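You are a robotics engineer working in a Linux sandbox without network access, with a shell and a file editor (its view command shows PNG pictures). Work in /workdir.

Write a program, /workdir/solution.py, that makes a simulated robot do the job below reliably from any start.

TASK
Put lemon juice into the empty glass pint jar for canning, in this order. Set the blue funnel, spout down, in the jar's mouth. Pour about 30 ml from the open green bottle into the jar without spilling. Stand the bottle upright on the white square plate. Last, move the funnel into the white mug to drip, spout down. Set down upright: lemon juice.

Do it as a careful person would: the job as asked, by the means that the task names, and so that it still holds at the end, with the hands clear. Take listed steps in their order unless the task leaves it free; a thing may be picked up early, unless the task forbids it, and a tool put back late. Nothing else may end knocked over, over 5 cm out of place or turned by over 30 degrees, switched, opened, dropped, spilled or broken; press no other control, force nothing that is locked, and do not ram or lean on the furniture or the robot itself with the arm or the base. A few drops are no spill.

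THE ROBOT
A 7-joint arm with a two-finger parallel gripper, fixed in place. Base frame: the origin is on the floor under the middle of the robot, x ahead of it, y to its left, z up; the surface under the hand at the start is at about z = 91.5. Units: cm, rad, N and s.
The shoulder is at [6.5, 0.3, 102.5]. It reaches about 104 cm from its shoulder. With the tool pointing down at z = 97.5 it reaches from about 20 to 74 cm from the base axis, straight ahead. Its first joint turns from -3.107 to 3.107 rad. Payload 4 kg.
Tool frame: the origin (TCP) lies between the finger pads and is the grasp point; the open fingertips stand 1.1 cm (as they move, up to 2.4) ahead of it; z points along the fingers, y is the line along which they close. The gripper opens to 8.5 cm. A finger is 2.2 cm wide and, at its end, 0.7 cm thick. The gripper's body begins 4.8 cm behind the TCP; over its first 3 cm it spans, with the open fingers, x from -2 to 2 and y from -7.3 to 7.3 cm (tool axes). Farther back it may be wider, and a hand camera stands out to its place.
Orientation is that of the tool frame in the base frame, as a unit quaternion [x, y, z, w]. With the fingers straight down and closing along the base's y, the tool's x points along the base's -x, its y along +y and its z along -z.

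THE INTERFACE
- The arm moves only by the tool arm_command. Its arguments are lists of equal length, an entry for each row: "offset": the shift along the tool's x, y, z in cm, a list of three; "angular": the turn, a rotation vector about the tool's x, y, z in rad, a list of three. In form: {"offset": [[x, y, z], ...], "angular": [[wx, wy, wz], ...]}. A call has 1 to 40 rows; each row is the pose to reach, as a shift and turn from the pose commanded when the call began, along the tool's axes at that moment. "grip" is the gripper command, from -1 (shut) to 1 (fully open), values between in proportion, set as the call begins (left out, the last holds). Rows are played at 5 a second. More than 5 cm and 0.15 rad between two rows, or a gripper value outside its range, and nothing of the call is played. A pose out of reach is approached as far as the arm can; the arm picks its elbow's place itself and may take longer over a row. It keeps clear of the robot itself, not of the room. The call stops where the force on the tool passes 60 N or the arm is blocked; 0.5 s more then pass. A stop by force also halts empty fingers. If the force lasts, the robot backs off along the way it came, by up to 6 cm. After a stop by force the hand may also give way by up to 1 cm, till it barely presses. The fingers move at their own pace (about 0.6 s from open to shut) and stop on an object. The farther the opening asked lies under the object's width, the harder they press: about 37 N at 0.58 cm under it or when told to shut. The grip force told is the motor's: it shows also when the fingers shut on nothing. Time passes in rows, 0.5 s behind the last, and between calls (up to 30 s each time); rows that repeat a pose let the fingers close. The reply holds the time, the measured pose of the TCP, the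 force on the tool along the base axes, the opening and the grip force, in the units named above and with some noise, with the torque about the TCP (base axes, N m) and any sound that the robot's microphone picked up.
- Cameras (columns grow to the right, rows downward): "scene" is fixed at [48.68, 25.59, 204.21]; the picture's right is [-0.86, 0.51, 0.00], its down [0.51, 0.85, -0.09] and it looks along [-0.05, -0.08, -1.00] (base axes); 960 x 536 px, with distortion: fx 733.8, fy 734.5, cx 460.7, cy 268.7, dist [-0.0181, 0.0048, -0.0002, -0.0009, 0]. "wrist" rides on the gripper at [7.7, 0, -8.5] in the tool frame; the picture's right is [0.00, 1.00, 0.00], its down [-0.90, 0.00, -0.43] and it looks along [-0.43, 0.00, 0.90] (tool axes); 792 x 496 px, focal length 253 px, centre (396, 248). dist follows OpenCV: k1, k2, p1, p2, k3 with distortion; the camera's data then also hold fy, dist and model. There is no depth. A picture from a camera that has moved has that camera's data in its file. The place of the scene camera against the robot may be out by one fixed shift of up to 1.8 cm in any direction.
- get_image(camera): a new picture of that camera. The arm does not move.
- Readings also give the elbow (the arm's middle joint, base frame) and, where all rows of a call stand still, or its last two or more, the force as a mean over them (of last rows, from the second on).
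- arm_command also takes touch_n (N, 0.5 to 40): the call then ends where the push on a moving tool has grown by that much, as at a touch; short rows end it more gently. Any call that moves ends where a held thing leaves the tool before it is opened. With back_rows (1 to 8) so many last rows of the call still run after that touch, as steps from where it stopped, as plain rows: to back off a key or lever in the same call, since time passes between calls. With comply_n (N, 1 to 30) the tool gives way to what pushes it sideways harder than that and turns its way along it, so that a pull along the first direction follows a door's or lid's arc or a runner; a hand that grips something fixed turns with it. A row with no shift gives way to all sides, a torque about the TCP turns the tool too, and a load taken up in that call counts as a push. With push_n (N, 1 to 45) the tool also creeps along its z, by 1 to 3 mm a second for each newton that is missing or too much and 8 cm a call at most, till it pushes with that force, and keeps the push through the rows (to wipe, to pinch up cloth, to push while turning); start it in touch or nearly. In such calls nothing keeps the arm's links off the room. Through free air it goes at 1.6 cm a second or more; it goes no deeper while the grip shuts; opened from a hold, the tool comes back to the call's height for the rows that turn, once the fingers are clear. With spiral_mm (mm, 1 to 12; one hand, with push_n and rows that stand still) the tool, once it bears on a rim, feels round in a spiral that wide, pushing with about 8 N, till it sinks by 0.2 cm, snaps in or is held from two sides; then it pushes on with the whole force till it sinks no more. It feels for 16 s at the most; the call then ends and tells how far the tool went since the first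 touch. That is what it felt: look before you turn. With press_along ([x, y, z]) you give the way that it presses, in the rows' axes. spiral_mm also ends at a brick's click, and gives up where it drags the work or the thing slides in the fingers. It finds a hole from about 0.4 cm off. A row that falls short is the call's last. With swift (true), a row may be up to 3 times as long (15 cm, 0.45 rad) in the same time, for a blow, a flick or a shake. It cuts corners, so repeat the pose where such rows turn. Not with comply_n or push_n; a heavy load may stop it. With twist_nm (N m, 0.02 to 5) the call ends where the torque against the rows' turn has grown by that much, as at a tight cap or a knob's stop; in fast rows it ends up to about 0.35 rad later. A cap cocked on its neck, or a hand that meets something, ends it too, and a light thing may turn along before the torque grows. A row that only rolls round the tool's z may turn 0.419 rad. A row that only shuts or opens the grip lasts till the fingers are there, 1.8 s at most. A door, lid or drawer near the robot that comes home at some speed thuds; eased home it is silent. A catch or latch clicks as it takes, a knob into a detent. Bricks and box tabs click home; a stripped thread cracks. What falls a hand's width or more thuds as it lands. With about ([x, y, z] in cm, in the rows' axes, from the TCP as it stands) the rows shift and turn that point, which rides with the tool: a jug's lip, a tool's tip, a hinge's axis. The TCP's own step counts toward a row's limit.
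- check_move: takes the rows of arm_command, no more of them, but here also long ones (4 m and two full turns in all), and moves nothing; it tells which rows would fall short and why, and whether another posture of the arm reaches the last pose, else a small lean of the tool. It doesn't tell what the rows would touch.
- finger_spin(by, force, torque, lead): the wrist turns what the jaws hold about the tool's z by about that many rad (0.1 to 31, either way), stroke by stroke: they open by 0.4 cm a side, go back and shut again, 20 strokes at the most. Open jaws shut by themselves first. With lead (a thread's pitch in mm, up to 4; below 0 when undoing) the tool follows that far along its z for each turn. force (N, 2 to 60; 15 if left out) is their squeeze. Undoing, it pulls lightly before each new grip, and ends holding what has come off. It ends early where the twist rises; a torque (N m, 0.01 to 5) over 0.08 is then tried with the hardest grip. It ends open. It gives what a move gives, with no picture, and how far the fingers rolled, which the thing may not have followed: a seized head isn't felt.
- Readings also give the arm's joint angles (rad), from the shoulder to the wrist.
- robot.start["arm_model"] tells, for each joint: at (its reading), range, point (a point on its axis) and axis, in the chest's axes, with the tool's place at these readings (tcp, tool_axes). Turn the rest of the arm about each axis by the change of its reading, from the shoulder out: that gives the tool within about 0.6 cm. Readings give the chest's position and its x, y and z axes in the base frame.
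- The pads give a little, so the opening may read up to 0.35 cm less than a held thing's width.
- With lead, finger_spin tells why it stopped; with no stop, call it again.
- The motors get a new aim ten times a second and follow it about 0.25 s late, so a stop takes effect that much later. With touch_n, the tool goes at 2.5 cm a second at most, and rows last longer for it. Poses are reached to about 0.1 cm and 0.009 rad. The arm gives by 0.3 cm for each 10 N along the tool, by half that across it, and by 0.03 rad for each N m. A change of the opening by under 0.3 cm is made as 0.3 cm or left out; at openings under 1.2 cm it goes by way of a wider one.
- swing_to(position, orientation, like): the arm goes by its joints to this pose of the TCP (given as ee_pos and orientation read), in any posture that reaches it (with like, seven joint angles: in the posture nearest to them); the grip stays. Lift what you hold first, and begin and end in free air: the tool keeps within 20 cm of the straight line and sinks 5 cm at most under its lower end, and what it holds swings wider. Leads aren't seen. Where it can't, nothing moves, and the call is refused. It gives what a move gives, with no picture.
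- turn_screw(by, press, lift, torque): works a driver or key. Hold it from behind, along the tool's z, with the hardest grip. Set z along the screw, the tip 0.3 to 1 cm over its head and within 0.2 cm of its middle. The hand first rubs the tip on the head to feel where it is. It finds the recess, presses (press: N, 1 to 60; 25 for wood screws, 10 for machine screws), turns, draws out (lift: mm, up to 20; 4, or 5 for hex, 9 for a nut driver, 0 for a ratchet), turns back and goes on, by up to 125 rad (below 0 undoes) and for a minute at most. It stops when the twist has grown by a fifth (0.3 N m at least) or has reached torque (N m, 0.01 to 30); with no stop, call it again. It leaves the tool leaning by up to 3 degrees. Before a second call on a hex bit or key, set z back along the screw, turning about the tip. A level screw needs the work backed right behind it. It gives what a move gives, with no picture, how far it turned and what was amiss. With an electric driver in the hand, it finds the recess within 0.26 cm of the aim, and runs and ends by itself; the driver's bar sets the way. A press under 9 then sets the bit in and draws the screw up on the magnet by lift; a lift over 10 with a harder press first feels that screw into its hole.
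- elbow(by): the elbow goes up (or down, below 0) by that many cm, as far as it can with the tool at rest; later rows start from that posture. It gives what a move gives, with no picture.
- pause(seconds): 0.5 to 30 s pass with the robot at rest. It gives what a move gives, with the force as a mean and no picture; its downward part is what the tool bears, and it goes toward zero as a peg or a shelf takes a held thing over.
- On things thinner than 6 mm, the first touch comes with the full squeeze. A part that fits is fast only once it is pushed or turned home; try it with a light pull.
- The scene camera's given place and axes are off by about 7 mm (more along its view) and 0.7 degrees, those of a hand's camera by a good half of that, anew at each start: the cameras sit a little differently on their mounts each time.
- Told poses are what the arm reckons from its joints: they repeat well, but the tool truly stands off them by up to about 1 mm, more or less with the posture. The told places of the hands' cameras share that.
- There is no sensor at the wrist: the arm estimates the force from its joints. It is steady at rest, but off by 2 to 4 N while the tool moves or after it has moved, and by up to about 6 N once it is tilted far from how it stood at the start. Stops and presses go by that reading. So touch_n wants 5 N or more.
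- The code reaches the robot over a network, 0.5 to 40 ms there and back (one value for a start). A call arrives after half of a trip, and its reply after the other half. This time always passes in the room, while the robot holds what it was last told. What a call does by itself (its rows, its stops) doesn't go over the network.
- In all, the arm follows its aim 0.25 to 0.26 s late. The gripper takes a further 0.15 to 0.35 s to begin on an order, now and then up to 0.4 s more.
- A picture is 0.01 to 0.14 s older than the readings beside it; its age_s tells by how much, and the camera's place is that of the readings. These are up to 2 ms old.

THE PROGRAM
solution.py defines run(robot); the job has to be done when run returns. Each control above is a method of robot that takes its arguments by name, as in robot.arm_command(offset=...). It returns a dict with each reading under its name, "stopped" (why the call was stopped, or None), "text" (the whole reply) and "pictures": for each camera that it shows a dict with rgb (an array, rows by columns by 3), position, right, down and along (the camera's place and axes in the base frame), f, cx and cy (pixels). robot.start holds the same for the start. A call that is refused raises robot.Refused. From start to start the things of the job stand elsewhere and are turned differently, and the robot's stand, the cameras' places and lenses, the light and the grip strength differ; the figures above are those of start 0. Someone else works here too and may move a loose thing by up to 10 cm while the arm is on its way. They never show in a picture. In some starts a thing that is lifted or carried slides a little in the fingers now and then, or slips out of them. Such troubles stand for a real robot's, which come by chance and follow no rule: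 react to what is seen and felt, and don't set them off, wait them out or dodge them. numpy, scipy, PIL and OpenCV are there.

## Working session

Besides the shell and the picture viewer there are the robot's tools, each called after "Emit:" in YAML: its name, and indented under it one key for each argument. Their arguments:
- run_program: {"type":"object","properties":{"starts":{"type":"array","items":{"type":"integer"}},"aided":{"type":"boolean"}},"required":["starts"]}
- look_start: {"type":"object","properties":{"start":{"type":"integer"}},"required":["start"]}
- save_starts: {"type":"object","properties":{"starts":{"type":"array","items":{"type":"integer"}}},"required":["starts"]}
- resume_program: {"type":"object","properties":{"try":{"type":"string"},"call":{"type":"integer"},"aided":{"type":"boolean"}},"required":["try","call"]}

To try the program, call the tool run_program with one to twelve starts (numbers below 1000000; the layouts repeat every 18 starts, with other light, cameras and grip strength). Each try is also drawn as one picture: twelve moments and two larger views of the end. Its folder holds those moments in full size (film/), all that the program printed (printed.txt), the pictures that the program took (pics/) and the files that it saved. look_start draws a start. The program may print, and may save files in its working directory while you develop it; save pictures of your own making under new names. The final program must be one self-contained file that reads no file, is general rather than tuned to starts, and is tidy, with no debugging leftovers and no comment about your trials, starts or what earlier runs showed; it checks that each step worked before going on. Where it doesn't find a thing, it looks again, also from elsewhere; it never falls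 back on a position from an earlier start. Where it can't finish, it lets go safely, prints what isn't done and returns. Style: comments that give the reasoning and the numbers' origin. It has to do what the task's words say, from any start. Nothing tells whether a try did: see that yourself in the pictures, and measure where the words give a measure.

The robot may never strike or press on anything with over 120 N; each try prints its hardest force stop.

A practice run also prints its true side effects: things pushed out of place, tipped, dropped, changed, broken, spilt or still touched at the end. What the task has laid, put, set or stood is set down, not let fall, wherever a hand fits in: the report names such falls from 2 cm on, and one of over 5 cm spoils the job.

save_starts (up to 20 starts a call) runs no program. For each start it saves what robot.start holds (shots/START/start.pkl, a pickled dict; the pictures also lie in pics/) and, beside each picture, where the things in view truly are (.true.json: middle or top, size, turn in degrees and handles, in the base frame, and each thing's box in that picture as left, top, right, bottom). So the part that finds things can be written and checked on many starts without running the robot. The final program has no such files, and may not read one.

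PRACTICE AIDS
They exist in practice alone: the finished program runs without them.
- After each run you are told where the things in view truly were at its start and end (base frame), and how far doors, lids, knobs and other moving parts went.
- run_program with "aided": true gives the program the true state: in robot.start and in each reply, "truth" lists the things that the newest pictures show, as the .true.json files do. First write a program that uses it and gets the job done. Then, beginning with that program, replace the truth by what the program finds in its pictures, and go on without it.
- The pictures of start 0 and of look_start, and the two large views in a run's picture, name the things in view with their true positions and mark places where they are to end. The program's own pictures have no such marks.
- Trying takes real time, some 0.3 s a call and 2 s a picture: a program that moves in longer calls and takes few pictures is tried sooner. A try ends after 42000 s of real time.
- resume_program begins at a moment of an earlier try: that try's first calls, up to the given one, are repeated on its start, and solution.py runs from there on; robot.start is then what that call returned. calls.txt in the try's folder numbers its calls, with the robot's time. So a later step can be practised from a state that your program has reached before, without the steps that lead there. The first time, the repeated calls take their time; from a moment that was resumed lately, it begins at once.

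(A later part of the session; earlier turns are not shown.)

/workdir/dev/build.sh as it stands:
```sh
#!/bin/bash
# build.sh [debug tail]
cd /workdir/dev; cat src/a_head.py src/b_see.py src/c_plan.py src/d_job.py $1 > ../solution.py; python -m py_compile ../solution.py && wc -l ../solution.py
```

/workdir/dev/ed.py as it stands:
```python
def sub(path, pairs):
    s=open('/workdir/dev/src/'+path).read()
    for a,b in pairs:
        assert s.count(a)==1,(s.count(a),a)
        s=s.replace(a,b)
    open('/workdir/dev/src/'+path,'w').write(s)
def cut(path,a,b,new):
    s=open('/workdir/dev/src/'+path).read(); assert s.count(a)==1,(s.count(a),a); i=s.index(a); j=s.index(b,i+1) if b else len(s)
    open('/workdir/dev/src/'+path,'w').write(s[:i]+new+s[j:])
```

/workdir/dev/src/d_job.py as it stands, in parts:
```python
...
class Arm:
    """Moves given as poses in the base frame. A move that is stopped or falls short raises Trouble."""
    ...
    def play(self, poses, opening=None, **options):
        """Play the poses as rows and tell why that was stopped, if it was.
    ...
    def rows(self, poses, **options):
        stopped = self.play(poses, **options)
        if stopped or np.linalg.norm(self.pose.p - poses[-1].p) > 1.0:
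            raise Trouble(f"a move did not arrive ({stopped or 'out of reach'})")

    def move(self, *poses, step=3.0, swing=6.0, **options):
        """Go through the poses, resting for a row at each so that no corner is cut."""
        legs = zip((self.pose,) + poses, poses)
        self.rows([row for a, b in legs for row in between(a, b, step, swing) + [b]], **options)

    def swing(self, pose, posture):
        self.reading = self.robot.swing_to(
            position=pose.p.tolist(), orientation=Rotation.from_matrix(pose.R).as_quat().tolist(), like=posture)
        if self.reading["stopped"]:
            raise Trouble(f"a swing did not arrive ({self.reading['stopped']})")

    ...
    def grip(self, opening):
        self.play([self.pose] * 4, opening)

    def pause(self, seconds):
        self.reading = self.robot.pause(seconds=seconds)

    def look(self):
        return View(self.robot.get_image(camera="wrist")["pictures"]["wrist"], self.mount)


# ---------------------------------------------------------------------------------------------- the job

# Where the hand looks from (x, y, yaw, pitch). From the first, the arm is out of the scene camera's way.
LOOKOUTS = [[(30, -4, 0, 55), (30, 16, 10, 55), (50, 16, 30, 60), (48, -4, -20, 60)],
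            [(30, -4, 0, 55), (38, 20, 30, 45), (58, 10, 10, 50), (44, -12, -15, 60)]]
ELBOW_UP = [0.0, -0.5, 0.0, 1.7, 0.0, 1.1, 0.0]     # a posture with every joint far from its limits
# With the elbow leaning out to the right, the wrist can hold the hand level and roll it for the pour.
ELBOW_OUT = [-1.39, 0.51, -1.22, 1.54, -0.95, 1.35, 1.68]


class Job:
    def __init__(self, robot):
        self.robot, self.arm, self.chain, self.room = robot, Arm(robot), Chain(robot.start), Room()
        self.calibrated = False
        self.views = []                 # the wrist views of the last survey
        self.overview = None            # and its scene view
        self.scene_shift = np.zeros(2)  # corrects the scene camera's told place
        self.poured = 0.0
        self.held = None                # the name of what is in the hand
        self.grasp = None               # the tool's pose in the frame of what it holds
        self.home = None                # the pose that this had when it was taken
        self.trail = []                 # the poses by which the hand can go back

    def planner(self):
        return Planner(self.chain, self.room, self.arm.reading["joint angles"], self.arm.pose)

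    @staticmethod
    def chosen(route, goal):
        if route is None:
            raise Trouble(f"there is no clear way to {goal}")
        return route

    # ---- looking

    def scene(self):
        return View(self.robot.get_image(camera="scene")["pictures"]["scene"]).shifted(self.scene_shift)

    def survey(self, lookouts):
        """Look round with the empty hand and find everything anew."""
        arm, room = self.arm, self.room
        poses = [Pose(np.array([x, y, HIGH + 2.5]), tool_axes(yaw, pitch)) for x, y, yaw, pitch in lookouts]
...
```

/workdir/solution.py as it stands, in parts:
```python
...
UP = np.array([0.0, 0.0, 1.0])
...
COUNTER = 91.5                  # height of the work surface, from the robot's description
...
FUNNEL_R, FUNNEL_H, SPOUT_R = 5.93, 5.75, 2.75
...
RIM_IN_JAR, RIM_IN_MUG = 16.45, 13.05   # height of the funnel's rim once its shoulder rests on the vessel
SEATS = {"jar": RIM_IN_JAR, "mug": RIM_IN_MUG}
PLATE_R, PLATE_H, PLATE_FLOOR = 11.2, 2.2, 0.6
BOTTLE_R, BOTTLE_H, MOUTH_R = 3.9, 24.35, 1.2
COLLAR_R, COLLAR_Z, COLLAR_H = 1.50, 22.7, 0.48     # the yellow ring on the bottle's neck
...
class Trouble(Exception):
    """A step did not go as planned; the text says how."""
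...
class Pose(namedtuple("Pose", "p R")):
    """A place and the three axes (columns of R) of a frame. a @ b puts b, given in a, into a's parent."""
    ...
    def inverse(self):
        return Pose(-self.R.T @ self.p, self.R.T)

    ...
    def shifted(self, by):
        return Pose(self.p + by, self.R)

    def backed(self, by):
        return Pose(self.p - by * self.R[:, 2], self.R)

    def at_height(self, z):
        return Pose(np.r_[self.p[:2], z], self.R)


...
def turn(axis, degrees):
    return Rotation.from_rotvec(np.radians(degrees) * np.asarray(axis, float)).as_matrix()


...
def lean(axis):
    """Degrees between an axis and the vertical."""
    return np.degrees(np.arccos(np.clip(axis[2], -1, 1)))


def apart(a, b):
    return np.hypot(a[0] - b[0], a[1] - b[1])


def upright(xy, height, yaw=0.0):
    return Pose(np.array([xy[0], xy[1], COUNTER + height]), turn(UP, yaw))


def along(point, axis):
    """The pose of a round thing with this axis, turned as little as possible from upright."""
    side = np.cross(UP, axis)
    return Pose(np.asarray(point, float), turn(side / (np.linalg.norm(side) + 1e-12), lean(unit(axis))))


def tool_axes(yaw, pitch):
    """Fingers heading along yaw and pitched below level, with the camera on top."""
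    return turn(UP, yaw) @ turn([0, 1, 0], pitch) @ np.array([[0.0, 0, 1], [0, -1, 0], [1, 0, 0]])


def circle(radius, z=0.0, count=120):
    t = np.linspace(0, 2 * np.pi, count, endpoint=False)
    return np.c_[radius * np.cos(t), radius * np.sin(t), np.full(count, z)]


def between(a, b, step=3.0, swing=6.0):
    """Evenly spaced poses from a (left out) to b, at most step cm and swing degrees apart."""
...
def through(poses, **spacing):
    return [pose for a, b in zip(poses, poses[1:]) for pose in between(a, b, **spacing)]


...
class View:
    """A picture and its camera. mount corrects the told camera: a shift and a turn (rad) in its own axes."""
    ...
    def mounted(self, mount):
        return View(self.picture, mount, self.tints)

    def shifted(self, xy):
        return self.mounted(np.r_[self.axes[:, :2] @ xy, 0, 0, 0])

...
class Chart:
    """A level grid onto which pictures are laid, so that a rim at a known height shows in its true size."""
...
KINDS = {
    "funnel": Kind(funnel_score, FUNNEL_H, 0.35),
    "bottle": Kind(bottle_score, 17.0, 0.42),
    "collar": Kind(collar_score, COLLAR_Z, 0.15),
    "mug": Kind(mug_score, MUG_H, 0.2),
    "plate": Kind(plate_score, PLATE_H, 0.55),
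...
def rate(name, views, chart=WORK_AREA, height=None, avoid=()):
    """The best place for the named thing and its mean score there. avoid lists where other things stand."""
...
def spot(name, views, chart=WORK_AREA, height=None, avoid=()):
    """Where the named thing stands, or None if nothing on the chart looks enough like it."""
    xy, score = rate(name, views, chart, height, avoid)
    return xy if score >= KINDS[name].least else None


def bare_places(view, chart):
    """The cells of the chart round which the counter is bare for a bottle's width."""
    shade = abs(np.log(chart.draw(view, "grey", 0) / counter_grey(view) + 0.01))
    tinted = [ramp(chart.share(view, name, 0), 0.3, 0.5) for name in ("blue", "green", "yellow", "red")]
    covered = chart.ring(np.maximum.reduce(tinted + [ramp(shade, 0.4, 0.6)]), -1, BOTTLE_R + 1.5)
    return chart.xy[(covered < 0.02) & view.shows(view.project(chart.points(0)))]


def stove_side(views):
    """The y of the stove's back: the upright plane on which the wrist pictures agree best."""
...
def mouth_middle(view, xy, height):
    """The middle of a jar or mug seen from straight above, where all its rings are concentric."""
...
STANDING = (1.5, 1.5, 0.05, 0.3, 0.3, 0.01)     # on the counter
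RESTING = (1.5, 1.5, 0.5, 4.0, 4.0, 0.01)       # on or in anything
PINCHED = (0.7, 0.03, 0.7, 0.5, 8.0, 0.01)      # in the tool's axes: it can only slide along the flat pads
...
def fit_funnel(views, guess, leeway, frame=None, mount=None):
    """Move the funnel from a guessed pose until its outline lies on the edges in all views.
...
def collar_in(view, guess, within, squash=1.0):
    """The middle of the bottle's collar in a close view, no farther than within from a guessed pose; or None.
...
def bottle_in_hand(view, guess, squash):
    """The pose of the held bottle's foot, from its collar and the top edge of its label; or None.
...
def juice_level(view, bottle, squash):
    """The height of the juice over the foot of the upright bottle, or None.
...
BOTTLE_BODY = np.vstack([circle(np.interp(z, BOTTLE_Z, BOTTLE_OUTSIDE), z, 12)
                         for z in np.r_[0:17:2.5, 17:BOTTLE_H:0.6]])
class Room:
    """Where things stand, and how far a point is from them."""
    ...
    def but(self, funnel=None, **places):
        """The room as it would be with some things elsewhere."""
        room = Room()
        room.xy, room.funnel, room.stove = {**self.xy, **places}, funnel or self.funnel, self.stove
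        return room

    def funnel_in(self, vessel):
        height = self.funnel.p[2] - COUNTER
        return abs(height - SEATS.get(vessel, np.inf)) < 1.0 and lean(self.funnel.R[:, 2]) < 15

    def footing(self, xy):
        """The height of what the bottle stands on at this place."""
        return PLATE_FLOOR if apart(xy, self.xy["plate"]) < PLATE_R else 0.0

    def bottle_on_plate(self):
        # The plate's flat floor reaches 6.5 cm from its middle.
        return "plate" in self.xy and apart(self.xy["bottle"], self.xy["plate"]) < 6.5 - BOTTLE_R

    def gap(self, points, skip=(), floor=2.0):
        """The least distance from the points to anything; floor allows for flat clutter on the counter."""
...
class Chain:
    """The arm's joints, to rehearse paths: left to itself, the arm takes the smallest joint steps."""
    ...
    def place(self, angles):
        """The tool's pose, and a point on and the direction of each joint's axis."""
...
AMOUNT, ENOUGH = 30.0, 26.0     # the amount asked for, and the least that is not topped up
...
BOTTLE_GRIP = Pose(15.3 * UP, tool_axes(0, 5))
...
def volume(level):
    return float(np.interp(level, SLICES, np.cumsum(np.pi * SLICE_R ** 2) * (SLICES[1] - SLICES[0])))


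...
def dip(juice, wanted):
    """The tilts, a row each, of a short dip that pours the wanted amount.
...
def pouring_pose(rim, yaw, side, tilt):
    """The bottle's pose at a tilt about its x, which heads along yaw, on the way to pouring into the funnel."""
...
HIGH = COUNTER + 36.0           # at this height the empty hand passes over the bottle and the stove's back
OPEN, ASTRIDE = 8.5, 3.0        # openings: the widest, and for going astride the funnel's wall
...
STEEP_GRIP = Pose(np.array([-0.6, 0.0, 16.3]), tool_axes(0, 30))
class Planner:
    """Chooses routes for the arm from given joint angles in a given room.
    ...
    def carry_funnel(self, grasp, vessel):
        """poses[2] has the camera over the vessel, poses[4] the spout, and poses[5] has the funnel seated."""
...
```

```bash
cd /workdir/dev; cp src/d_job.py src/d_job_old.txt; cat > e9.py <<'EOF'
from ed import *
cut('d_job.py', '# ---------------------------------------------------------------------------------------------- the job', None, '''# ---------------------------------------------------------------------------------------------- the job

# Where the hand looks from (x, y, yaw, pitch). From the first, the arm is out of the scene camera's way.
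LOOKOUTS = [[(30, -4, 0, 55), (30, 16, 10, 55), (50, 16, 30, 60), (48, -4, -20, 60)],
            [(30, -4, 0, 55), (38, 20, 30, 45), (58, 10, 10, 50), (44, -12, -15, 60)]]
ELBOW_UP = [0.0, -0.5, 0.0, 1.7, 0.0, 1.1, 0.0]     # a posture with every joint far from its limits
# With the elbow leaning out to the right, the wrist can hold the hand level and roll it for the pour.
# The two postures hold the hand alike, with the wrist's middle joint bent one way or the other.
ELBOW_OUT = [[-1.39, 0.51, -1.22, 1.54, -0.95, 1.35, 1.68], [-1.39, 0.51, -1.22, 1.54, 2.20, -1.35, -1.46]]
STEPS = ["set the funnel in the jar", "pour the juice", "stand the bottle on the plate",
         "move the funnel into the mug"]


class Job:
    def __init__(self, robot):
        self.robot, self.arm, self.chain, self.room = robot, Arm(robot), Chain(robot.start), Room()
        self.calibrated = False
        self.views = []                 # the wrist views of the last survey
        self.overview = None            # and its scene view
        self.scene_shift = np.zeros(2)  # corrects the scene camera's told place
        self.full = None                # what the bottle held before it was first tilted
        self.poured = 0.0
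        self.held = None                # the name of what is in the hand
        self.grasp = None               # the tool's pose in the frame of what it holds
        self.home = None                # the pose that this had when it was taken
        self.trail = []                 # the poses by which the hand can go back

    @property
    def pouring(self):
        """Whether juice is still to be poured."""
        return self.poured < ENOUGH

    def planner(self, room=None):
        return Planner(self.chain, room or self.room, self.arm.reading["joint angles"], self.arm.pose)

    @staticmethod
    def chosen(route, goal):
        if route is None:
            raise Trouble(f"there is no clear way to {goal}")
        return route

    # ---- looking

    def scene(self):
        return View(self.robot.get_image(camera="scene")["pictures"]["scene"]).shifted(self.scene_shift)

    def survey(self, lookouts):
        """Look round with the empty hand and find everything anew."""
        arm, room = self.arm, self.room
        poses = [Pose(np.array([x, y, HIGH + 4.0]), tool_axes(yaw, pitch)) for x, y, yaw, pitch in lookouts]
        arm.play(between(arm.pose, arm.pose.at_height(max(arm.pose.p[2], HIGH + 4.0))))
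        arm.grip(OPEN)
        arm.swing(poses[0], ELBOW_UP)
        self.overview, self.views = self.scene(), [arm.look()]
        for pose in poses[1:]:
            arm.move(pose, step=4.0)
            self.views.append(arm.look())

        self.find_funnel()
        seen = spot("funnel", [self.overview], Chart(room.funnel.p, 10.0), room.funnel.p[2] - COUNTER)
        if not self.calibrated and seen is not None and apart(seen, room.funnel.p) < 4.0:
            self.scene_shift = self.scene_shift + room.funnel.p[:2] - seen
            self.overview = View(self.overview.picture).shifted(self.scene_shift)
        if room.stove is None:
            room.stove = stove_side(self.views)

        for name in ("bottle", "plate", "berries", "mug", "jar"):
            if room.funnel_in(name):
                room.xy[name] = room.funnel.p[:2]
            elif not (name == "plate" and room.bottle_on_plate()):
                avoid = [room.funnel.p, room.xy["bottle"], room.xy["mug"]] if name == "jar" else []
                xy = spot(name, self.views + [self.overview], avoid=avoid)
                if xy is not None:
                    room.xy[name] = xy
                elif name != "berries":
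                    raise Trouble(f"the {name} was not found")
            if name == "bottle":
                xy = spot("collar", self.views, Chart(room.xy[name], 4.0, cell=0.1))
                if xy is None:
                    raise Trouble("the bottle does not stand upright")
                room.xy[name] = xy

    def find_funnel(self):
        """Fit the funnel to the survey's views; while it stands on the counter, that calibrates the camera."""
        heights = (FUNNEL_H, RIM_IN_MUG, RIM_IN_JAR)
        ratings = [rate("funnel", self.views, height=height) for height in heights]
        best = int(np.argmax([score for _, score in ratings]))
        guess = upright(ratings[best][0], heights[best])
        if self.calibrated:
            fit = fit_funnel(self.views, guess, RESTING)
        else:
            fit = fit_funnel(self.views, guess, STANDING, mount=np.zeros(6))
        if np.sum(fit.support > 0.6) < 2:
            raise Trouble("the funnel was not found")
        self.room.funnel = fit.pose
        if not self.calibrated:
            self.arm.mount = fit.mount
            self.views = [view.mounted(fit.mount) for view in self.views]

    def see_funnel(self, view):
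        """Make sure that the funnel is still in its place, and give its exact pose."""
        fit = fit_funnel([view], self.room.funnel, STANDING)
        if fit.support[0] < 0.4 or apart(fit.pose.p, self.room.funnel.p) > 1.2:
            raise Trouble("the funnel has been moved")
        return fit.pose

    def see_bottle(self):
        """Make sure that the bottle is still in its place, and give that place exactly."""
        xy = self.room.xy["bottle"]
        collar = collar_in(self.arm.look(), upright(xy, self.room.footing(xy) + COLLAR_Z), 1.5)
        if collar is None:
            raise Trouble("the bottle has been moved")
        return collar[:2]

    def see_held_funnel(self):
        """Measure how the funnel sits in the fingers; gives the view."""
        view, tool = self.arm.look(), self.arm.pose
        fit = fit_funnel([view], tool @ self.grasp.inverse(), PINCHED, frame=tool)
        # The wall holds the pads 0.4 cm apart, and the hand hides a third of the outline.
        if self.arm.opening < 0.15 or fit.support[0] < 0.35:
            raise Trouble("the funnel is not properly in the fingers")
        self.grasp = fit.pose.inverse() @ tool
        return view

    def see_held_bottle(self):
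        """Measure how the bottle sits in the fingers; gives the view and the bottle's pose."""
        view, tool = self.arm.look(), self.arm.pose
        bottle = bottle_in_hand(view, tool @ self.grasp.inverse(), self.squash()) if self.arm.opening > 6 else None
        if bottle is None:
            raise Trouble("the bottle is not properly in the fingers")
        self.grasp = bottle.inverse() @ tool
        return view, bottle

    def squash(self):
        return self.arm.opening / (2 * BOTTLE_R)

    def juice(self):
        """The millilitres in the bottle, held upright."""
        for _ in range(3):
            self.arm.pause(1.5)     # lets the juice come to rest
            level = juice_level(*self.see_held_bottle(), self.squash())
            if level is not None:
                return volume(level)
        raise Trouble("the juice level cannot be seen")

    # ---- the funnel

    def move_funnel(self, vessel):
        self.take_funnel(vessel)
        self.seat_funnel(vessel)

    def take_funnel(self, vessel):
        arm, room = self.arm, self.room
        poses = self.chosen(self.planner().take_funnel(vessel), "the funnel").poses
        arm.move(*poses[1:3], opening=ASTRIDE)
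        self.see_funnel(arm.look())
        arm.move(poses[3])
        view = arm.look()
        funnel = self.see_funnel(view)
        if not self.calibrated:
            # A near view together with the far ones tells the camera's shift from its turn.
            fit = fit_funnel(self.views + [view], room.funnel, STANDING, mount=arm.mount)
            funnel, arm.mount, self.calibrated = fit.pose, fit.mount, True
        shift = funnel.p - room.funnel.p
        room.funnel = room.funnel.shifted(shift)
        self.close_on("funnel", room.funnel, poses[4].shifted(shift))
        # A short lift shows whether it is held, before it is high enough to fall far.
        arm.move(arm.pose.shifted(1.5 * UP), step=0.5)
        self.see_held_funnel()
        self.carry(arm.pose.shifted(3.0 * UP), step=1.0)

    def seat_funnel(self, vessel):
        arm, room = self.arm, self.room
        for _ in range(4):
            poses = self.chosen(self.planner().carry_funnel(self.grasp, vessel), f"the {vessel}").poses
            self.carry(*poses[1:3], step=2.0, swing=5.0)
            view = self.see_held_funnel()
            others = [room.xy[name] for name in ("jar", "mug", "bottle") if name != vessel]
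            xy = spot(vessel, [view], Chart(room.xy[vessel], 15.0, cell=0.1), avoid=others)
            if xy is None:
                raise Trouble(f"the {vessel} is no longer there")
            room.xy[vessel] = xy
            if apart(xy, view.place) < 1.0:
                room.xy[vessel] = mouth_middle(view, xy, KINDS[vessel].height)
                break
        else:
            raise Trouble(f"the {vessel} does not stay in its place")

        def seated():
            """The tool's pose with the funnel, as it now sits in the fingers, level in the vessel."""
            funnel = poses[5] @ self.grasp.inverse()
            level = along(funnel.p, funnel.R[:, 2]).R.T @ funnel.R
            return Pose(upright(room.xy[vessel], SEATS[vessel]).p, level) @ self.grasp

        over = poses[4].p - poses[5].p
        self.carry(seated().at_height(poses[3].p[2]), seated().shifted(over), step=1.5)
        # The jar's mouth leaves the spout 0.2 cm of play: where it lands on the lip, it is tried all round.
        for nudge in [np.zeros(3), np.zeros(3), *circle(0.3, count=6)]:
            self.see_held_funnel()
            arm.move(seated().shifted(nudge + 0.8 * over), step=1.0, swing=3.0)
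            touched = arm.lower(seated().shifted(nudge - 1.0 * UP), force=5.0)
            if touched is None:
                raise Trouble(f"the {vessel} was not felt under the funnel")
            if touched < 2.0:
                return self.release()
            arm.move(arm.pose.shifted(1.5 * UP), step=0.5)
        raise Trouble(f"the spout does not go into the {vessel}")

    # ---- the bottle

    def take_bottle(self, poses, grip):
        """Go along a planned approach, checking on the way, and close the fingers on the bottle."""
        arm, room = self.arm, self.room
        arm.move(*poses[1:3], opening=OPEN)
        self.see_bottle()
        arm.move(poses[3])
        xy = self.see_bottle()
        grasp, room.xy["bottle"] = poses[4].shifted(np.r_[xy - room.xy["bottle"], room.footing(xy)]), xy
        self.close_on("bottle", grasp @ grip.inverse(), grasp)

    def serving_posture(self, room):
        """The posture from which the bottle is best taken from the side and served, or None."""
        routes = [(Planner(self.chain, room, posture).serve(self.pouring), posture) for posture in ELBOW_OUT]
        return min(((route.cost, posture) for route, posture in routes if route and route.gap > 1.0),
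                   default=(0, None))[1]

    def has_room(self, xy):
        """Whether, with the bottle at this place, there is a way to do everything up to standing it on the plate."""
        room = self.room.but(bottle=xy)
        if self.pouring and not room.funnel_in("jar"):
            if self.planner(room).take_funnel("jar") is None:
                return False
            room = room.but(upright(room.xy["jar"], RIM_IN_JAR))
        return self.serving_posture(room) is not None

    def shift_bottle(self):
        """Stand the hemmed-in bottle on the nearest bare place that it can be served from."""
        arm, room, tried = self.arm, self.room, []
        places = bare_places(self.overview, Chart(room.xy["bottle"], 30.0, cell=0.5))
        for xy in sorted(places, key=lambda xy: apart(xy, room.xy["bottle"])):
            # The hand needs about 18 cm between the bottle and the middle of the funnel in the jar.
            if (apart(xy, room.xy["jar"]) > 18.0 and 35.0 < xy[0] < 72.0 and all(apart(xy, t) > 4.0 for t in tried)
                    and room.gap(upright(xy, 0.1).carry(BOTTLE_BODY), skip=("bottle",), floor=-5.0) > 2.5):
                tried.append(xy)
                route = self.planner().shift_bottle(xy)
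                if route is not None and self.has_room(xy):
                    break
        else:
            raise Trouble("there is no place from which the bottle can be served")
        self.take_bottle(route.poses, STEEP_GRIP)
        self.carry(arm.pose.shifted(3.5 * UP), step=0.6)
        self.carry(route.poses[6], step=1.0, swing=3.0)
        self.lower(route.poses[7])
        self.release()

    def serve(self):
        """Take the bottle, pour what is still missing, and stand it on the plate."""
        arm, posture = self.arm, self.serving_posture(self.room)
        arm.swing(self.chain.place(np.array(posture))[0], posture)
        self.take_bottle(self.chosen(self.planner().serve(self.pouring), "the bottle").poses, BOTTLE_GRIP)
        self.carry(arm.pose.shifted(1.0 * UP), step=0.4)
        self.see_held_bottle()
        if self.pouring:
            self.pour()
        self.stand_bottle()

    def pour(self):
        arm, room = self.arm, self.room
        deepest = dip(self.juice() - AMOUNT, AMOUNT).max()
        route = self.chosen(self.planner().pour(self.grasp, deepest), "the pouring place")
        self.carry(*route.poses[1:4], step=1.5, swing=4.0)

        def poses(tilts):
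            return [pouring_pose(room.funnel.p, *route.way, tilt) @ self.grasp for tilt in tilts]

        def tilt_to(goal):
            tilts = np.linspace(lean((arm.pose @ self.grasp.inverse()).R[:, 2]), goal, 21)
            arm.rows(through([arm.pose] + poses([*tilts[1:], goal]), step=2.0))

        for _ in range(6):
            juice = self.juice()
            self.full = self.full or juice
            self.poured = self.full - juice
            if not self.pouring:
                return
            # Too little can be topped up and too much cannot, so the aim is 1 ml low.
            tilts = dip(juice, AMOUNT - 1.0 - self.poured)
            try:
                tilt_to(tilts[0])
                arm.pause(1.0)
                self.see_funnel(self.see_held_bottle()[0])
                arm.move(*poses(tilts[:1]))
                arm.rows(poses(tilts[1:]))
                arm.pause(1.5)      # lets the last drop fall into the funnel
            finally:
                tilt_to(0.0)
        raise Trouble("too little juice comes out")

    def stand_bottle(self):
        room, planned = self.room, self.grasp
        poses = self.chosen(self.planner().stand_bottle(planned, room.xy["plate"], PLATE_FLOOR), "the plate").poses
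        self.carry(*poses[1:4], step=1.5, swing=4.0)
        self.see_held_bottle()
        self.lower(poses[4] @ planned.inverse() @ self.grasp)
        # On the plate's sloping edge the foot would stand higher than on its floor.
        if self.see_held_bottle()[1].p[2] > COUNTER + PLATE_FLOOR + 0.7:
            raise Trouble("the plate has been moved")
        self.release()

    # ---- holding and letting go

    def close_on(self, name, thing, grasp):
        """Slide the open fingers onto a thing at this pose, feeling for anything in their way, and shut them."""
        self.trail = [self.arm.pose]
        self.arm.move(grasp.backed(5.5))
        self.arm.move(grasp, step=0.5, touch_n=8.0)
        self.arm.grip(0.0)
        self.held, self.home, self.grasp, self.trail = name, thing, thing.inverse() @ grasp, []

    def carry(self, *poses, **speed):
        """Move with something in the hand, and note the way in case it has to be put back."""
        for pose in poses:
            self.arm.move(pose, **speed)
            self.trail.append(pose)

    def lower(self, goal):
        """Bring what is held down to where the tool's pose goal puts it, feeling for the surface."""
        self.arm.move(goal.shifted(2.0 * UP), step=0.8, swing=3.0)
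        if self.arm.lower(goal.shifted(-1.2 * UP), force=6.0) is None:
            raise Trouble("nothing was felt under what is held")

    def release(self):
        self.arm.grip(2.0 if self.held == "funnel" else OPEN)
        self.held, self.trail = None, []
        self.arm.move(self.arm.pose.backed(7.0), step=1.0)

    def recover(self):
        """Go back the way the hand came, and put back what it still holds."""
        arm = self.arm
        if self.held is not None and arm.opening < 0.15:
            self.held, self.trail = None, []
        for pose in reversed(self.trail):
            arm.play(between(arm.pose, pose, step=1.5, swing=4.0))
        self.trail = []
        if self.held is not None:
            goal = self.home @ self.grasp
            arm.play(between(arm.pose, goal.shifted(1.0 * UP), step=0.5, swing=3.0), touch_n=6.0)
            arm.lower(goal.shifted(-0.5 * UP), force=6.0)
            self.release()

    # ---- the order of things

    def remaining(self):
        """What is still to be done, by what the last survey showed."""
        if self.pouring:
            return STEPS[1:] if self.room.funnel_in("jar") else STEPS
        if not self.room.bottle_on_plate():
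            return STEPS[2:]
        return [] if self.room.funnel_in("mug") else STEPS[3:]

    def advance(self, step):
        if step == STEPS[3]:
            self.move_funnel("mug")
        elif not self.has_room(self.room.xy["bottle"]):
            self.shift_bottle()
        elif step == STEPS[0]:
            self.move_funnel("jar")
        else:
            self.serve()


def run(robot):
    job, remaining, troubles = Job(robot), STEPS, 0
    for _ in range(9):
        try:
            job.survey(LOOKOUTS[troubles % 2])
            remaining = job.remaining()
            if not remaining:
                print(f"Done: {job.poured:.0f} ml poured.")
                return
            job.advance(remaining[0])
        except (Trouble, robot.Refused) as trouble:
            print(f"Trying again, as {trouble}.")
            troubles += 1
            job.recover()
    print("Not done:", ", ".join(remaining) + ".")
''')
EOF
python e9.py
cat > dbg.py <<'EOF'


# ======== DEBUG
import builtins as _b, time as _time
np.set_printoptions(precision=2, suppress=True, linewidth=200)
_t0 = _time.time()
def _log(*a):
    with open("log.txt", "a") as f: _b.print(*a, file=f)
def print(*a):
    _b.print(*a); _log(*a)
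_T = {}
def _wrap(cls, name, after):
    old = getattr(cls, name)
    def new(self, *a, **k):
        r = old(self, *a, **k); after(self, r, *a); return r
    setattr(cls, name, new)
def _wrapf(name, after):
    old = globals()[name]
    def new(*a, **k):
        r = old(*a, **k); after(r, *a); return r
    globals()[name] = new
def _truth(r):
    t = r.get("truth") if isinstance(r, dict) else None
    if t:
        things = t["things"] if isinstance(t, dict) and "things" in t else t
        if isinstance(things, dict): things = [x for v in things.values() for x in (v["things"] if isinstance(v, dict) else v)]
        for x in things:
            for k in ("funnel", "juice bottle", "pint jar", "mug", "plate"):
                if k in x["name"]: _T[k.split()[-1]] = x
def _t(k):
    x = _T.get(k)
    return "" if x is None else f" T{x['centre']} tilt{x.get('tilt')} z{x.get('foot_top_z')}"
class _R:
    def __init__(s, r): s.r = r; s.start = r.start; s.Refused = r.Refused; s.n = 0; _truth(r.start)
    def __getattr__(s, k):
        def f(**kw):
            o = getattr(s.r, k)(**kw); s.n += 1; _truth(o)
            if o.get("stopped"): _log(f"  #{s.n} STOP", o["stopped"][:70], o["ee_pos"], o["force"])
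            if "sound" in o.get("text", "") or "heard" in o.get("text", ""): _log(f"  #{s.n}", [l for l in o["text"].split("\n") if "sound" in l or "heard" in l])
            return o
        return f
def _f(P): return f"{(P.p - 2.875 * P.R[:, 2])} lean{lean(P.R[:, 2]):.1f}"
def _h(j): return f"#{j.robot.n} t{j.arm.reading['time']:.0f}"
_wrap(Job, "survey", lambda j, r, *a: _log(_h(j), f"survey real{_time.time() - _t0:.0f} f{j.room.funnel.p} l{lean(j.room.funnel.R[:, 2]):.1f}", *[f"{k}{v}" for k, v in j.room.xy.items()], f"st{j.room.stove:.1f}"))
_wrap(Job, "see_funnel", lambda j, r, *a: _log(_h(j), "funnel", _f(r), _t("funnel")))
_wrap(Job, "see_bottle", lambda j, r, *a: _log(_h(j), "bottle", r, _t("bottle")))
_wrap(Job, "see_held_funnel", lambda j, r, *a: _log(_h(j), "held f", _f(j.arm.pose @ j.grasp.inverse()), j.grasp.p, _t("funnel")))
_wrap(Job, "see_held_bottle", lambda j, r, *a: _log(_h(j), "held b", r[1].carry(12.2 * UP), f"lean{lean(r[1].R[:, 2]):.1f}", j.grasp.p, f"o{j.arm.opening} g{j.arm.reading['grip_force']}", _t("bottle")))
_wrap(Job, "juice", lambda j, r, *a: _log(_h(j), f"juice {r:.1f}"))
_wrap(Job, "seat_funnel", lambda j, r, v: _log(_h(j), "seated", j.room.xy[v], _t(v)))
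_wrap(Job, "serving_posture", lambda j, r, *a: _log(_h(j), "posture", r and ELBOW_OUT.index(r), a[0].xy["bottle"], f"real{_time.time() - _t0:.0f}"))
_wrap(Arm, "lower", lambda j, r, *a: _log(f"#{j.robot.n} lower", r))
_wrapf("mouth_middle", lambda r, v, xy, h: _log("mouth", xy, "->", r, "cam", v.place))
_wrapf("dip", lambda r, juice, wanted: _log(f"dip juice{juice:.1f} want{wanted:.1f}", r[[0, 2]], len(r)))
_wrapf("fit_funnel", lambda r, *a: _log("   support", r.support))
_chosen = Job.chosen
def _c(route, goal):
    if route: _log(f"route {goal}: gap{route.gap:.1f} cost{route.cost:.1f}", route.way or "")
    return _chosen(route, goal)
Job.chosen = staticmethod(_c)
_run = run
def run(robot):
    _run(_R(robot))
EOF
./build.sh dbg.py; python -m pyflakes ../solution.py 2>/dev/null | head; grep -n "fit_outline\|FUNNEL_SHAPE\|NECK_GRIP\|set_down\|can_serve" ../solution.py
```

```text
1340 ../solution.py
```

Emit:
run_program:
  starts: [0,2,10,17]
  aided: true

```text
start 0: the program ran to its end; ended at 876 s after 335 calls; force stops 0; side effects: none; picture: runs/013_start0/film.png
truly, at the start (base frame, cm): canning funnel middle [47.7, 4.5, 94.4], turned 11.0 degrees; pint jar middle [52.8, 18.7, 97.9], turned -180.0 degrees; lemon juice bottle middle [52.5, 29.0, 103.7], turned 20.0 degrees; square plate middle [70.3, 3.3, 92.6], turned -86.0 degrees; mug middle [37.5, 18.9, 96.2], turned -30.0 degrees; bubble remover middle [56.7, -9.4, 91.8], turned 0.0 degrees; bottle cap middle [37.0, 30.0, 92.2], turned -90.0 degrees
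truly, at the end (base frame, cm): canning funnel middle [52.8, 18.7, 105.1], turned 26.0 degrees; pint jar middle [52.8, 18.7, 97.9], turned -180.0 degrees; lemon juice bottle middle [67.4, 30.6, 103.7], turned 18.0 degrees; square plate middle [70.3, 3.3, 92.6], turned -86.0 degrees; mug middle [37.5, 18.9, 96.2], turned -30.0 degrees; salt jar middle [76.5, 28.7, 95.4], turned -70.0 degrees; teaspoon measure middle [82.4, 26.2, 91.9], turned -88.0 degrees; rubber strap middle [82.5, 40.4, 109.1], turned to 0.0 degrees (shut 0.0, open 120.0); tablespoon measure middle [85.4, 27.3, 92.1], turned -55.0 degrees; paper towel middle [86.4, 15.5, 92.3], its own corners [[82.9, 19.1, 92.5], [83.4, 13.2, 94.0], [90.1, 11.9, 92.7], [90.3, 18.5, 91.5]], 88% lying open; half-teaspoon measure middle [91.6, 31.0, 91.8], turned -88.0 degrees; half-gallon jar middle [87.8, -1.3, 102.7], turned -84.0 degrees; bottle cap middle [37.0, 30.0, 92.2], turned -90.0 degrees; bubble remover middle [56.7, -9.4, 91.8], turned 0.0 degrees
truly, parts that move: rubber strap turns from 0 (shut) to 120 (open) degrees: 0 at the start, 0 to 0 on the way, 0 at the end
Trying again, as the funnel has been moved.
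Trying again, as the funnel has been moved.
Trying again, as the funnel has been moved.
Trying again, as the funnel has been moved.
Trying again, as the funnel has been moved.
Trying again, as the funnel has been moved.
Trying again, as the funnel has been moved.
Not done: pour the juice, stand the bottle on the plate, move the funnel into the mug.

start 2: the program ran to its end; ended at 727 s after 279 calls; force stops 0; side effects: none; picture: runs/013_start2/film.png
truly, at the start (base frame, cm): canning funnel middle [49.2, -4.2, 94.4], turned 34.0 degrees; pint jar middle [51.4, 14.4, 97.9], turned -128.0 degrees; lemon juice bottle middle [53.4, 27.4, 103.7], turned -121.0 degrees; square plate middle [70.3, -1.7, 92.6], turned -86.0 degrees; mug middle [35.0, -10.8, 96.2], turned 78.0 degrees; bubble remover middle [56.7, -14.4, 91.8], turned 0.0 degrees; bottle cap middle [37.0, 25.0, 92.2], turned -90.0 degrees
truly, at the end (base frame, cm): canning funnel middle [51.3, 14.5, 105.1], turned 34.0 degrees; pint jar middle [51.4, 14.4, 97.9], turned -128.0 degrees; lemon juice bottle middle [65.4, 24.8, 103.7], turned -119.0 degrees; square plate middle [70.3, -1.7, 92.6], turned -86.0 degrees; mug middle [28.2, -5.0, 96.2], turned 80.0 degrees; salt jar middle [76.5, 23.7, 95.4], turned -70.0 degrees; teaspoon measure middle [82.4, 21.2, 91.9], turned -88.0 degrees; rubber strap middle [82.5, 35.4, 109.1], turned to 0.0 degrees (shut 0.0, open 120.0); tablespoon measure middle [85.4, 22.3, 92.1], turned -55.0 degrees; paper towel middle [86.4, 10.5, 92.3], its own corners [[82.9, 14.1, 92.5], [83.4, 8.2, 94.0], [90.1, 6.9, 92.7], [90.3, 13.5, 91.5]], 88% lying open; half-teaspoon measure middle [91.6, 26.0, 91.8], turned -88.0 degrees;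 half-gallon jar middle [87.8, -6.3, 102.7], turned -84.0 degrees; bottle cap middle [37.0, 25.0, 92.2], turned -90.0 degrees; bubble remover middle [56.7, -14.4, 91.8], turned 0.0 degrees
truly, parts that move: rubber strap turns from 0 (shut) to 120 (open) degrees: 0 at the start, 0 to 0 on the way, 0 at the end
Trying again, as it found no way there; nothing moved.
Trying again, as the funnel has been moved.
Trying again, as it found no way there; nothing moved.
Trying again, as the funnel has been moved.
Trying again, as the funnel has been moved.
Trying again, as the funnel has been moved.
Trying again, as the funnel has been moved.
Not done: pour the juice, stand the bottle on the plate, move the funnel into the mug.

start 10: the program ran to its end; ended at 807 s after 307 calls; force stops 0; side effects: none; picture: runs/013_start10/film.png
truly, at the start (base frame, cm): canning funnel middle [49.1, -4.6, 94.4], turned 172.0 degrees; pint jar middle [49.6, 16.1, 97.9], turned 89.0 degrees; lemon juice bottle middle [50.9, 28.1, 103.7], turned -144.0 degrees; square plate middle [70.3, -1.7, 92.6], turned -86.0 degrees; mug middle [36.4, 13.2, 96.2], turned 68.0 degrees; bubble remover middle [56.7, -14.4, 91.8], turned 0.0 degrees
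truly, at the end (base frame, cm): canning funnel middle [49.6, 16.0, 105.1], turned -160.0 degrees; pint jar middle [49.6, 16.1, 97.9], turned 89.0 degrees; lemon juice bottle middle [63.8, 26.6, 103.7], turned -150.0 degrees; square plate middle [70.3, -1.7, 92.6], turned -86.0 degrees; mug middle [36.4, 13.2, 96.2], turned 68.0 degrees; salt jar middle [76.5, 23.7, 95.4], turned -70.0 degrees; teaspoon measure middle [82.4, 21.2, 91.9], turned -88.0 degrees; rubber strap middle [82.5, 35.4, 109.1], turned to 0.0 degrees (shut 0.0, open 120.0); tablespoon measure middle [85.4, 22.3, 92.1], turned -55.0 degrees; paper towel middle [86.4, 10.5, 92.3], its own corners [[82.9, 14.1, 92.5], [83.4, 8.2, 94.0], [90.1, 6.9, 92.7], [90.3, 13.5, 91.5]], 88% lying open; half-teaspoon measure middle [91.6, 26.0, 91.8], turned -88.0 degrees; bottle cap middle [37.0, 25.0, 92.2], turned -90.0 degrees; half-gallon jar middle [87.8, -6.3, 102.7], turned -84.0 degrees; bubble remover middle [56.7, -14.4, 91.8], turned 0.0 degrees
truly, parts that move: rubber strap turns from 0 (shut) to 120 (open) degrees: 0 at the start, 0 to 0 on the way, 0 at the end
Trying again, as it found no way there; nothing moved.
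Trying again, as the bottle is not properly in the fingers.
Trying again, as the bottle is not properly in the fingers.
Trying again, as the bottle is not properly in the fingers.
Trying again, as the bottle is not properly in the fingers.
Trying again, as the bottle is not properly in the fingers.
Trying again, as the bottle is not properly in the fingers.
Not done: pour the juice, stand the bottle on the plate, move the funnel into the mug.

start 17: the program ran to its end; ended at 381 s after 172 calls; force stops 0; side effects: none; picture: runs/013_start17/film.png
truly, at the start (base frame, cm): canning funnel middle [47.7, 2.9, 94.4], turned 2.0 degrees; pint jar middle [50.5, 27.3, 97.9], turned -163.0 degrees; lemon juice bottle middle [63.5, 21.7, 103.7], turned 63.0 degrees; square plate middle [70.3, -1.7, 92.6], turned -86.0 degrees; mug middle [33.3, -6.2, 96.2], turned 146.0 degrees; bubble remover middle [56.7, -14.4, 91.8], turned 0.0 degrees
truly, at the end (base frame, cm): canning funnel middle [34.9, -7.3, 101.6], turned 89.0 degrees; pint jar middle [49.2, 28.5, 97.9], turned -165.0 degrees; lemon juice bottle middle [70.1, -2.0, 104.1], turned 44.0 degrees; square plate middle [70.3, -1.7, 92.6], turned -86.0 degrees; mug middle [33.3, -6.2, 96.2], turned 146.0 degrees; bubble remover middle [56.7, -14.4, 91.8], turned 0.0 degrees
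truly, parts that move: rubber strap turns from 0 (shut) to 120 (open) degrees: 0 at the start, 0 to 0 on the way, 0 at the end
Trying again, as the funnel has been moved.
Trying again, as a move did not arrive (out of reach).
Done: 31 ml poured.
```

```bash
cd /workdir/runs; for s in 0 2; do echo == $s; head -75 013_start$s/log.txt | cut -c1-200; done
```

```text
== 0
   support [1. 1. 1. 1.]
#11 t19 survey real30 f[47.64  4.51 97.26] l0.2 bottle[52.47 29.06] plate[70.25  3.45] berries[89.01 -1.6 ] mug[35.86 19.7 ] jar[52.54 18.85] st41.2
#11 t19 posture None [52.47 29.06] real35
#11 t19 posture None [62.97 33.56] real53
#11 t19 posture 1 [66.47 30.56] real64
#13 t46 bottle [52.28 29.05]  T[52.5, 29.0, 103.7] tilt0 z[91.5, 115.8]
#15 t48 bottle [52.18 29.07]  T[52.5, 29.0, 103.7] tilt0 z[91.5, 115.8]
  #22 STOP stopped in row 10: the force on the tool changed by as much as was ask [65.88, 30.55, 107.85] [1.1, 0.3, -4.5]
#22 lower 1.25
   support [1. 1. 1. 1.]
#35 t84 survey real170 f[47.66  4.54 97.26] l0.1 bottle[66.89 30.53] plate[70.27  3.5 ] berries[88.01 -1.21] mug[35.86 19.72] jar[52.54 18.81] st41.2
#35 t84 posture 1 [66.89 30.53] real178
route the funnel: gap4.1 cost2.1 
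   support [1.]
#37 t98 funnel [47.82  4.54 94.41] lean0.1  T[47.7, 4.5, 94.4] tilt0 z[91.5, 97.3]
   support [0.89]
#39 t99 funnel [47.81  4.53 94.45] lean0.1  T[47.7, 4.5, 94.4] tilt0 z[91.5, 97.3]
   support [1.   1.   1.   1.   0.89]
   support [0.74]
#44 t107 held f [47.54  4.48 95.99] lean0.3 [-2.49 -4.41 -0.64]  T[47.6, 4.5, 96.0] tilt0 z[93.0, 98.9]
route the jar: gap4.2 cost1.3 
   support [0.74]
#48 t114 held f [ 47.69  30.11 113.51] lean0.4 [-2.52 -4.37 -0.67]  T[47.7, 30.2, 113.4] tilt0 z[110.5, 116.4]
mouth [52.68 18.52] -> [52.75 18.6 ] cam [ 52.05  18.85 122.32]
   support [0.74]
#51 t118 held f [ 52.78  18.59 108.88] lean0.3 [-2.54 -4.37 -0.65]  T[52.8, 18.6, 108.8] tilt1 z[105.9, 111.8]
  #53 STOP stopped in row 13: the force on the tool changed by as much as was ask [51.46, 13.73, 107.35] [0.7, 1.1, 1.7]
#53 lower 1.0513436484204561
#55 t126 seated [52.75 18.6 ]  T[52.8, 18.7, 97.9] tilt0 z[91.5, 104.3]
   support [0.97 1.   1.   0.68]
#66 t141 survey real348 f[ 52.77  18.67 108.01] l0.7 bottle[66.91 30.43] plate[70.27  3.35] berries[89.   -1.59] mug[35.86 19.63] jar[52.77 18.67] st41.2
#66 t141 posture 1 [66.91 30.43] real360
#66 t141 posture 1 [66.91 30.43] real371
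route the bottle: gap2.6 cost3.3 
#69 t179 bottle [67.13 30.01]  T[66.9, 30.5, 103.7] tilt0 z[91.5, 115.8]
#71 t180 bottle [67.03 30.51]  T[66.9, 30.5, 103.7] tilt0 z[91.5, 115.8]
#76 t188 held b [ 67.19  30.83 104.58] lean2.4 [-0.1   0.14 15.35] o6.97 g35.6  T[67.1, 30.7, 104.5] tilt0 z[92.3, 116.7]
#78 t190 held b [ 67.2   30.75 104.67] lean1.9 [-0.05  0.14 15.28] o6.97 g34.5  T[67.1, 30.7, 104.5] tilt0 z[92.3, 116.7]
#78 t190 juice 692.5
dip juice662.5 want30.0 [73.84 81.8 ] 19
route the pouring place: gap2.9 cost1.3 (80, -1)
#83 t199 held b [ 65.29  16.47 116.16] lean0.2 [-0.06  0.16 15.36] o6.97 g35.5  T[65.1, 16.4, 116.1] tilt2 z[103.7, 128.4]
#83 t199 juice 693.3
dip juice693.3 want29.0 [72.73 80.92] 18
#86 t206 held b [ 65.53  16.32 110.37] lean73.0 [-0.02  0.06 15.35] o6.97 g35.8  T[65.6, 16.3, 110.3] tilt73 z[102.3, 118.3]
   support [0.2]
Trying again, as the funnel has been moved.
  #93 STOP stopped in row 5: the force on the tool changed by as much as was aske [67.03, 30.41, 106.92] [0.7, 4.4, -4.0]
#93 lower 0.5678242232117441
   support [1.   1.   0.79 0.98]
#106 t248 survey real913 f[ 52.74  18.65 108.02] l0.8 bottle[66.99 30.36] plate[70.3   3.38] berries[88.6  -1.59] mug[35.89 19.71] jar[52.74 18.65] st41.2
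#106 t248 posture 1 [66.99 30.36] real920
#106 t248 posture 1 [66.99 30.36] real927
route the bottle: gap2.8 cost3.2 
#109 t286 bottle [67.26 29.96]  T[67.0, 30.4, 103.7] tilt0 z[91.5, 115.8]
#111 t287 bottle [67.16 30.34]  T[67.0, 30.4, 103.7] tilt0 z[91.5, 115.8]
#116 t294 held b [ 67.24  30.81 104.61] lean2.1 [-0.39  0.09 15.29] o6.97 g35.5  T[67.2, 30.6, 104.5] tilt0 z[92.3, 116.7]
#118 t296 held b [ 67.24  30.74 104.69] lean1.5 [-0.34  0.11 15.23] o6.97 g36.0  T[67.2, 30.7, 104.6] tilt0 z[92.4, 116.8]
#118 t296 juice 693.9
dip juice663.9 want30.0 [73.8  81.76] 19
route the pouring place: gap2.9 cost1.4 (80, -1)
#123 t305 held b [ 65.24  16.44 116.22] lean0.2 [-0.35  0.14 15.25] o6.97 g36.6  T[65.1, 16.4, 116.1] tilt2 z[103.8, 128.4]
#123 t305 juice 694.2
dip juice694.2 want30.0 [72.69 80.81] 19
#126 t312 held b [ 65.46  16.27 110.39] lean72.9 [-0.32  0.04 15.25] o6.97 g36.6  T[65.5, 16.3, 110.3] tilt73 z[102.3, 118.3]
   support [0.12]
Trying again, as the funnel has been moved.
  #133 STOP stopped in row 5: the force on the tool changed by as much as was aske [67.18, 30.05, 106.81] [-0.8, 3.9, -4.0]
#133 lower 0.558426172163422
   support [0.99 1.   1.   0.69]
#146 t355 survey real1506 f[ 52.78  18.67 107.97] l0.8 bottle[67.07 30.33] plate[70.25  3.36] berries[88.81 -1.59] mug[35.86 19.62] jar[52.78 18.67] st41.2
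#146 t355 posture 1 [67.07 30.33] real1513
#146 t355 posture 1 [67.07 30.33] real1520
route the bottle: gap2.8 cost3.2 
#149 t390 bottle [67.32 29.95]  T[67.1, 30.4, 103.7] tilt0 z[91.5, 115.8]
== 2
   support [1.   0.47 0.61 1.  ]
#11 t20 survey real32 f[49.12 -4.27 97.26] l0.2 bottle[53.36 27.32] plate[70.27 -1.68] berries[89.38 -7.01] mug[ 34.57 -12.54] jar[51.25 14.67] st36.0
#11 t20 posture None [53.36 27.32] real36
#11 t20 posture 1 [63.36 28.32] real56
#13 t39 bottle [53.14 27.09]  T[53.4, 27.4, 103.7] tilt0 z[91.5, 115.8]
#15 t41 bottle [53.02 26.9 ]  T[53.4, 27.4, 103.7] tilt0 z[91.5, 115.8]
  #22 STOP stopped in row 9: the force on the tool changed by as much as was aske [63.16, 27.83, 107.88] [3.5, -0.7, -1.7]
#22 lower 1.2800000000000011
   support [1.   0.38 0.61 1.  ]
#35 t76 survey real155 f[49.16 -4.2  97.26] l0.2 bottle[63.75 28.97] plate[70.39 -1.6 ] berries[89.21 -6.83] mug[ 34.65 -12.51] jar[51.29 14.7 ] st36.0
#35 t76 posture 1 [63.75 28.97] real166
route the funnel: gap2.6 cost3.5 
   support [0.81]
#37 t95 funnel [49.04 -4.   94.34] lean0.4  T[49.2, -4.2, 94.4] tilt0 z[91.5, 97.3]
   support [0.89]
#39 t98 funnel [48.97 -4.   94.43] lean0.3  T[49.2, -4.2, 94.4] tilt0 z[91.5, 97.3]
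   support [1.   0.14 0.59 1.   0.89]
   support [0.74]
#44 t105 held f [49.04 -4.07 95.82] lean0.5 [-4.43  2.53 -0.5 ]  T[49.1, -4.1, 95.8] tilt0 z[92.9, 98.7]
route the jar: gap4.6 cost0.0 
   support [0.72]
#48 t110 held f [ 55.85   3.42 108.86] lean0.5 [-4.4   2.51 -0.53]  T[56.0, 3.3, 108.8] tilt1 z[105.8, 111.8]
mouth [51.28 14.5 ] -> [51.24 14.54] cam [ 50.77  14.69 118.27]
   support [0.72]
#51 t114 held f [ 51.2   14.53 108.82] lean0.4 [-4.4   2.56 -0.47]  T[51.3, 14.5, 108.8] tilt0 z[105.8, 111.8]
  #53 STOP stopped in row 13: the force on the tool changed by as much as was ask [46.9, 17.04, 107.51] [1.3, -1.2, 1.5]
#53 lower 1.0259750983872067
#55 t122 seated [51.24 14.54]  T[51.4, 14.4, 97.9] tilt0 z[91.5, 104.3]
   support [1.  1.  1.  0.6]
#66 t138 survey real341 f[ 51.29  14.53 107.98] l0.7 bottle[63.75 28.96] plate[70.22 -1.5 ] berries[89.2  -6.82] mug[27.94 -6.83] jar[51.29 14.53] st36.0
#66 t138 posture 1 [63.75 28.96] real352
#66 t138 posture 1 [63.75 28.96] real369
Trying again, as it found no way there; nothing moved.
   support [1.   0.78 1.   0.97]
#77 t169 survey real460 f[ 51.29  14.55 108.01] l0.5 bottle[63.78 28.97] plate[70.27 -1.45] berries[88.96 -6.79] mug[27.96 -6.83] jar[51.29 14.55] st36.0
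#77 t169 posture 1 [63.78 28.97] real469
#77 t169 posture 1 [63.78 28.97] real478
route the bottle: gap2.5 cost4.3 
#80 t210 bottle [63.93 28.37]  T[63.9, 28.9, 103.7] tilt0 z[91.5, 115.8]
#82 t212 bottle [63.76 28.88]  T[63.9, 28.9, 103.7] tilt0 z[91.5, 115.8]
#87 t219 held b [ 63.65  29.15 104.68] lean1.8 [-0.16 -0.09 15.29] o7.07 g27.1  T[63.8, 29.0, 104.6] tilt0 z[92.4, 116.8]
#89 t221 held b [ 63.66  29.1  104.72] lean1.4 [-0.13 -0.1  15.26] o7.07 g26.6  T[63.8, 29.0, 104.6] tilt0 z[92.4, 116.8]
#89 t221 juice 617.2
dip juice587.2 want30.0 [76.16 83.97] 19
route the pouring place: gap2.9 cost1.6 (90, -1)
#94 t230 held b [ 64.02  14.56 116.1 ] lean0.6 [-0.11 -0.06 15.26] o7.07 g27.2  T[64.1, 14.5, 116.0] tilt2 z[103.6, 128.4]
#94 t230 juice 618.5
dip juice618.5 want29.0 [75.24 83.17] 18
#97 t237 held b [ 64.46  16.8  110.43] lean75.1 [-2.32 -0.42 15.49] o7.13 g28.1  T[64.5, 14.5, 110.9] tilt75 z[102.4, 119.3]
   support [0.2]
Trying again, as the funnel has been moved.
  #104 STOP stopped in row 5: the force on the tool changed by as much as was aske [64.73, 26.7, 106.89] [3.7, 0.8, -1.5]
#104 lower 0.39702082229845814
   support [1.  1.  1.  0.6]
#117 t283 survey real1037 f[ 51.29  14.54 108.  ] l0.7 bottle[64.73 26.56] plate[70.22 -1.51] berries[89.36 -6.83] mug[27.93 -6.85] jar[51.29 14.54] st36.0
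#117 t283 posture 1 [64.73 26.56] real1045
#117 t283 posture 1 [64.73 26.56] real1054
Trying again, as it found no way there; nothing moved.
   support [1.   0.83 1.   0.96]
#128 t312 survey real1141 f[ 51.28  14.54 107.99] l0.7 bottle[64.72 26.55] plate[70.26 -1.47] berries[88.95 -6.79] mug[27.93 -6.86] jar[51.28 14.54] st36.0
#128 t312 posture 1 [64.72 26.55] real1150
#128 t312 posture 1 [64.72 26.55] real1157
route the bottle: gap2.0 cost4.2 
#131 t351 bottle [64.79 25.94]  T[64.8, 26.5, 103.7] tilt0 z[91.5, 115.8]
#133 t352 bottle [64.76 26.19]  T[64.8, 26.5, 103.7] tilt0 z[91.5, 115.8]
#138 t359 held b [ 64.65  26.83 104.74] lean2.2 [-0.57 -0.07 15.27] o7.13 g26.8  T[64.8, 26.6, 104.7] tilt0 z[92.5, 116.8]
#140 t361 held b [ 64.67  26.74 104.81] lean1.7 [-0.52 -0.07 15.21] o7.13 g27.0  T[64.8, 26.6, 104.7] tilt0 z[92.5, 116.9]
#140 t361 juice 615.2
dip juice585.2 want30.0 [76.22 84.02] 19
route the pouring place: gap2.9 cost1.6 (80, -1)
#145 t370 held b [ 63.81  12.28 116.15] lean1.1 [-0.52 -0.06 15.26] o7.13 g26.5  T[63.9, 12.2, 116.0] tilt2 z[103.7, 128.4]
#145 t370 juice 618.4
dip juice618.4 want28.9 [75.24 83.16] 18
#148 t377 held b [ 64.07  12.26 110.7 ] lean75.1 [-0.47 -0.12 15.17] o7.16 g27.5  T[64.3, 12.2, 110.8] tilt75 z[102.3, 119.2]
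   support [0.28]
```

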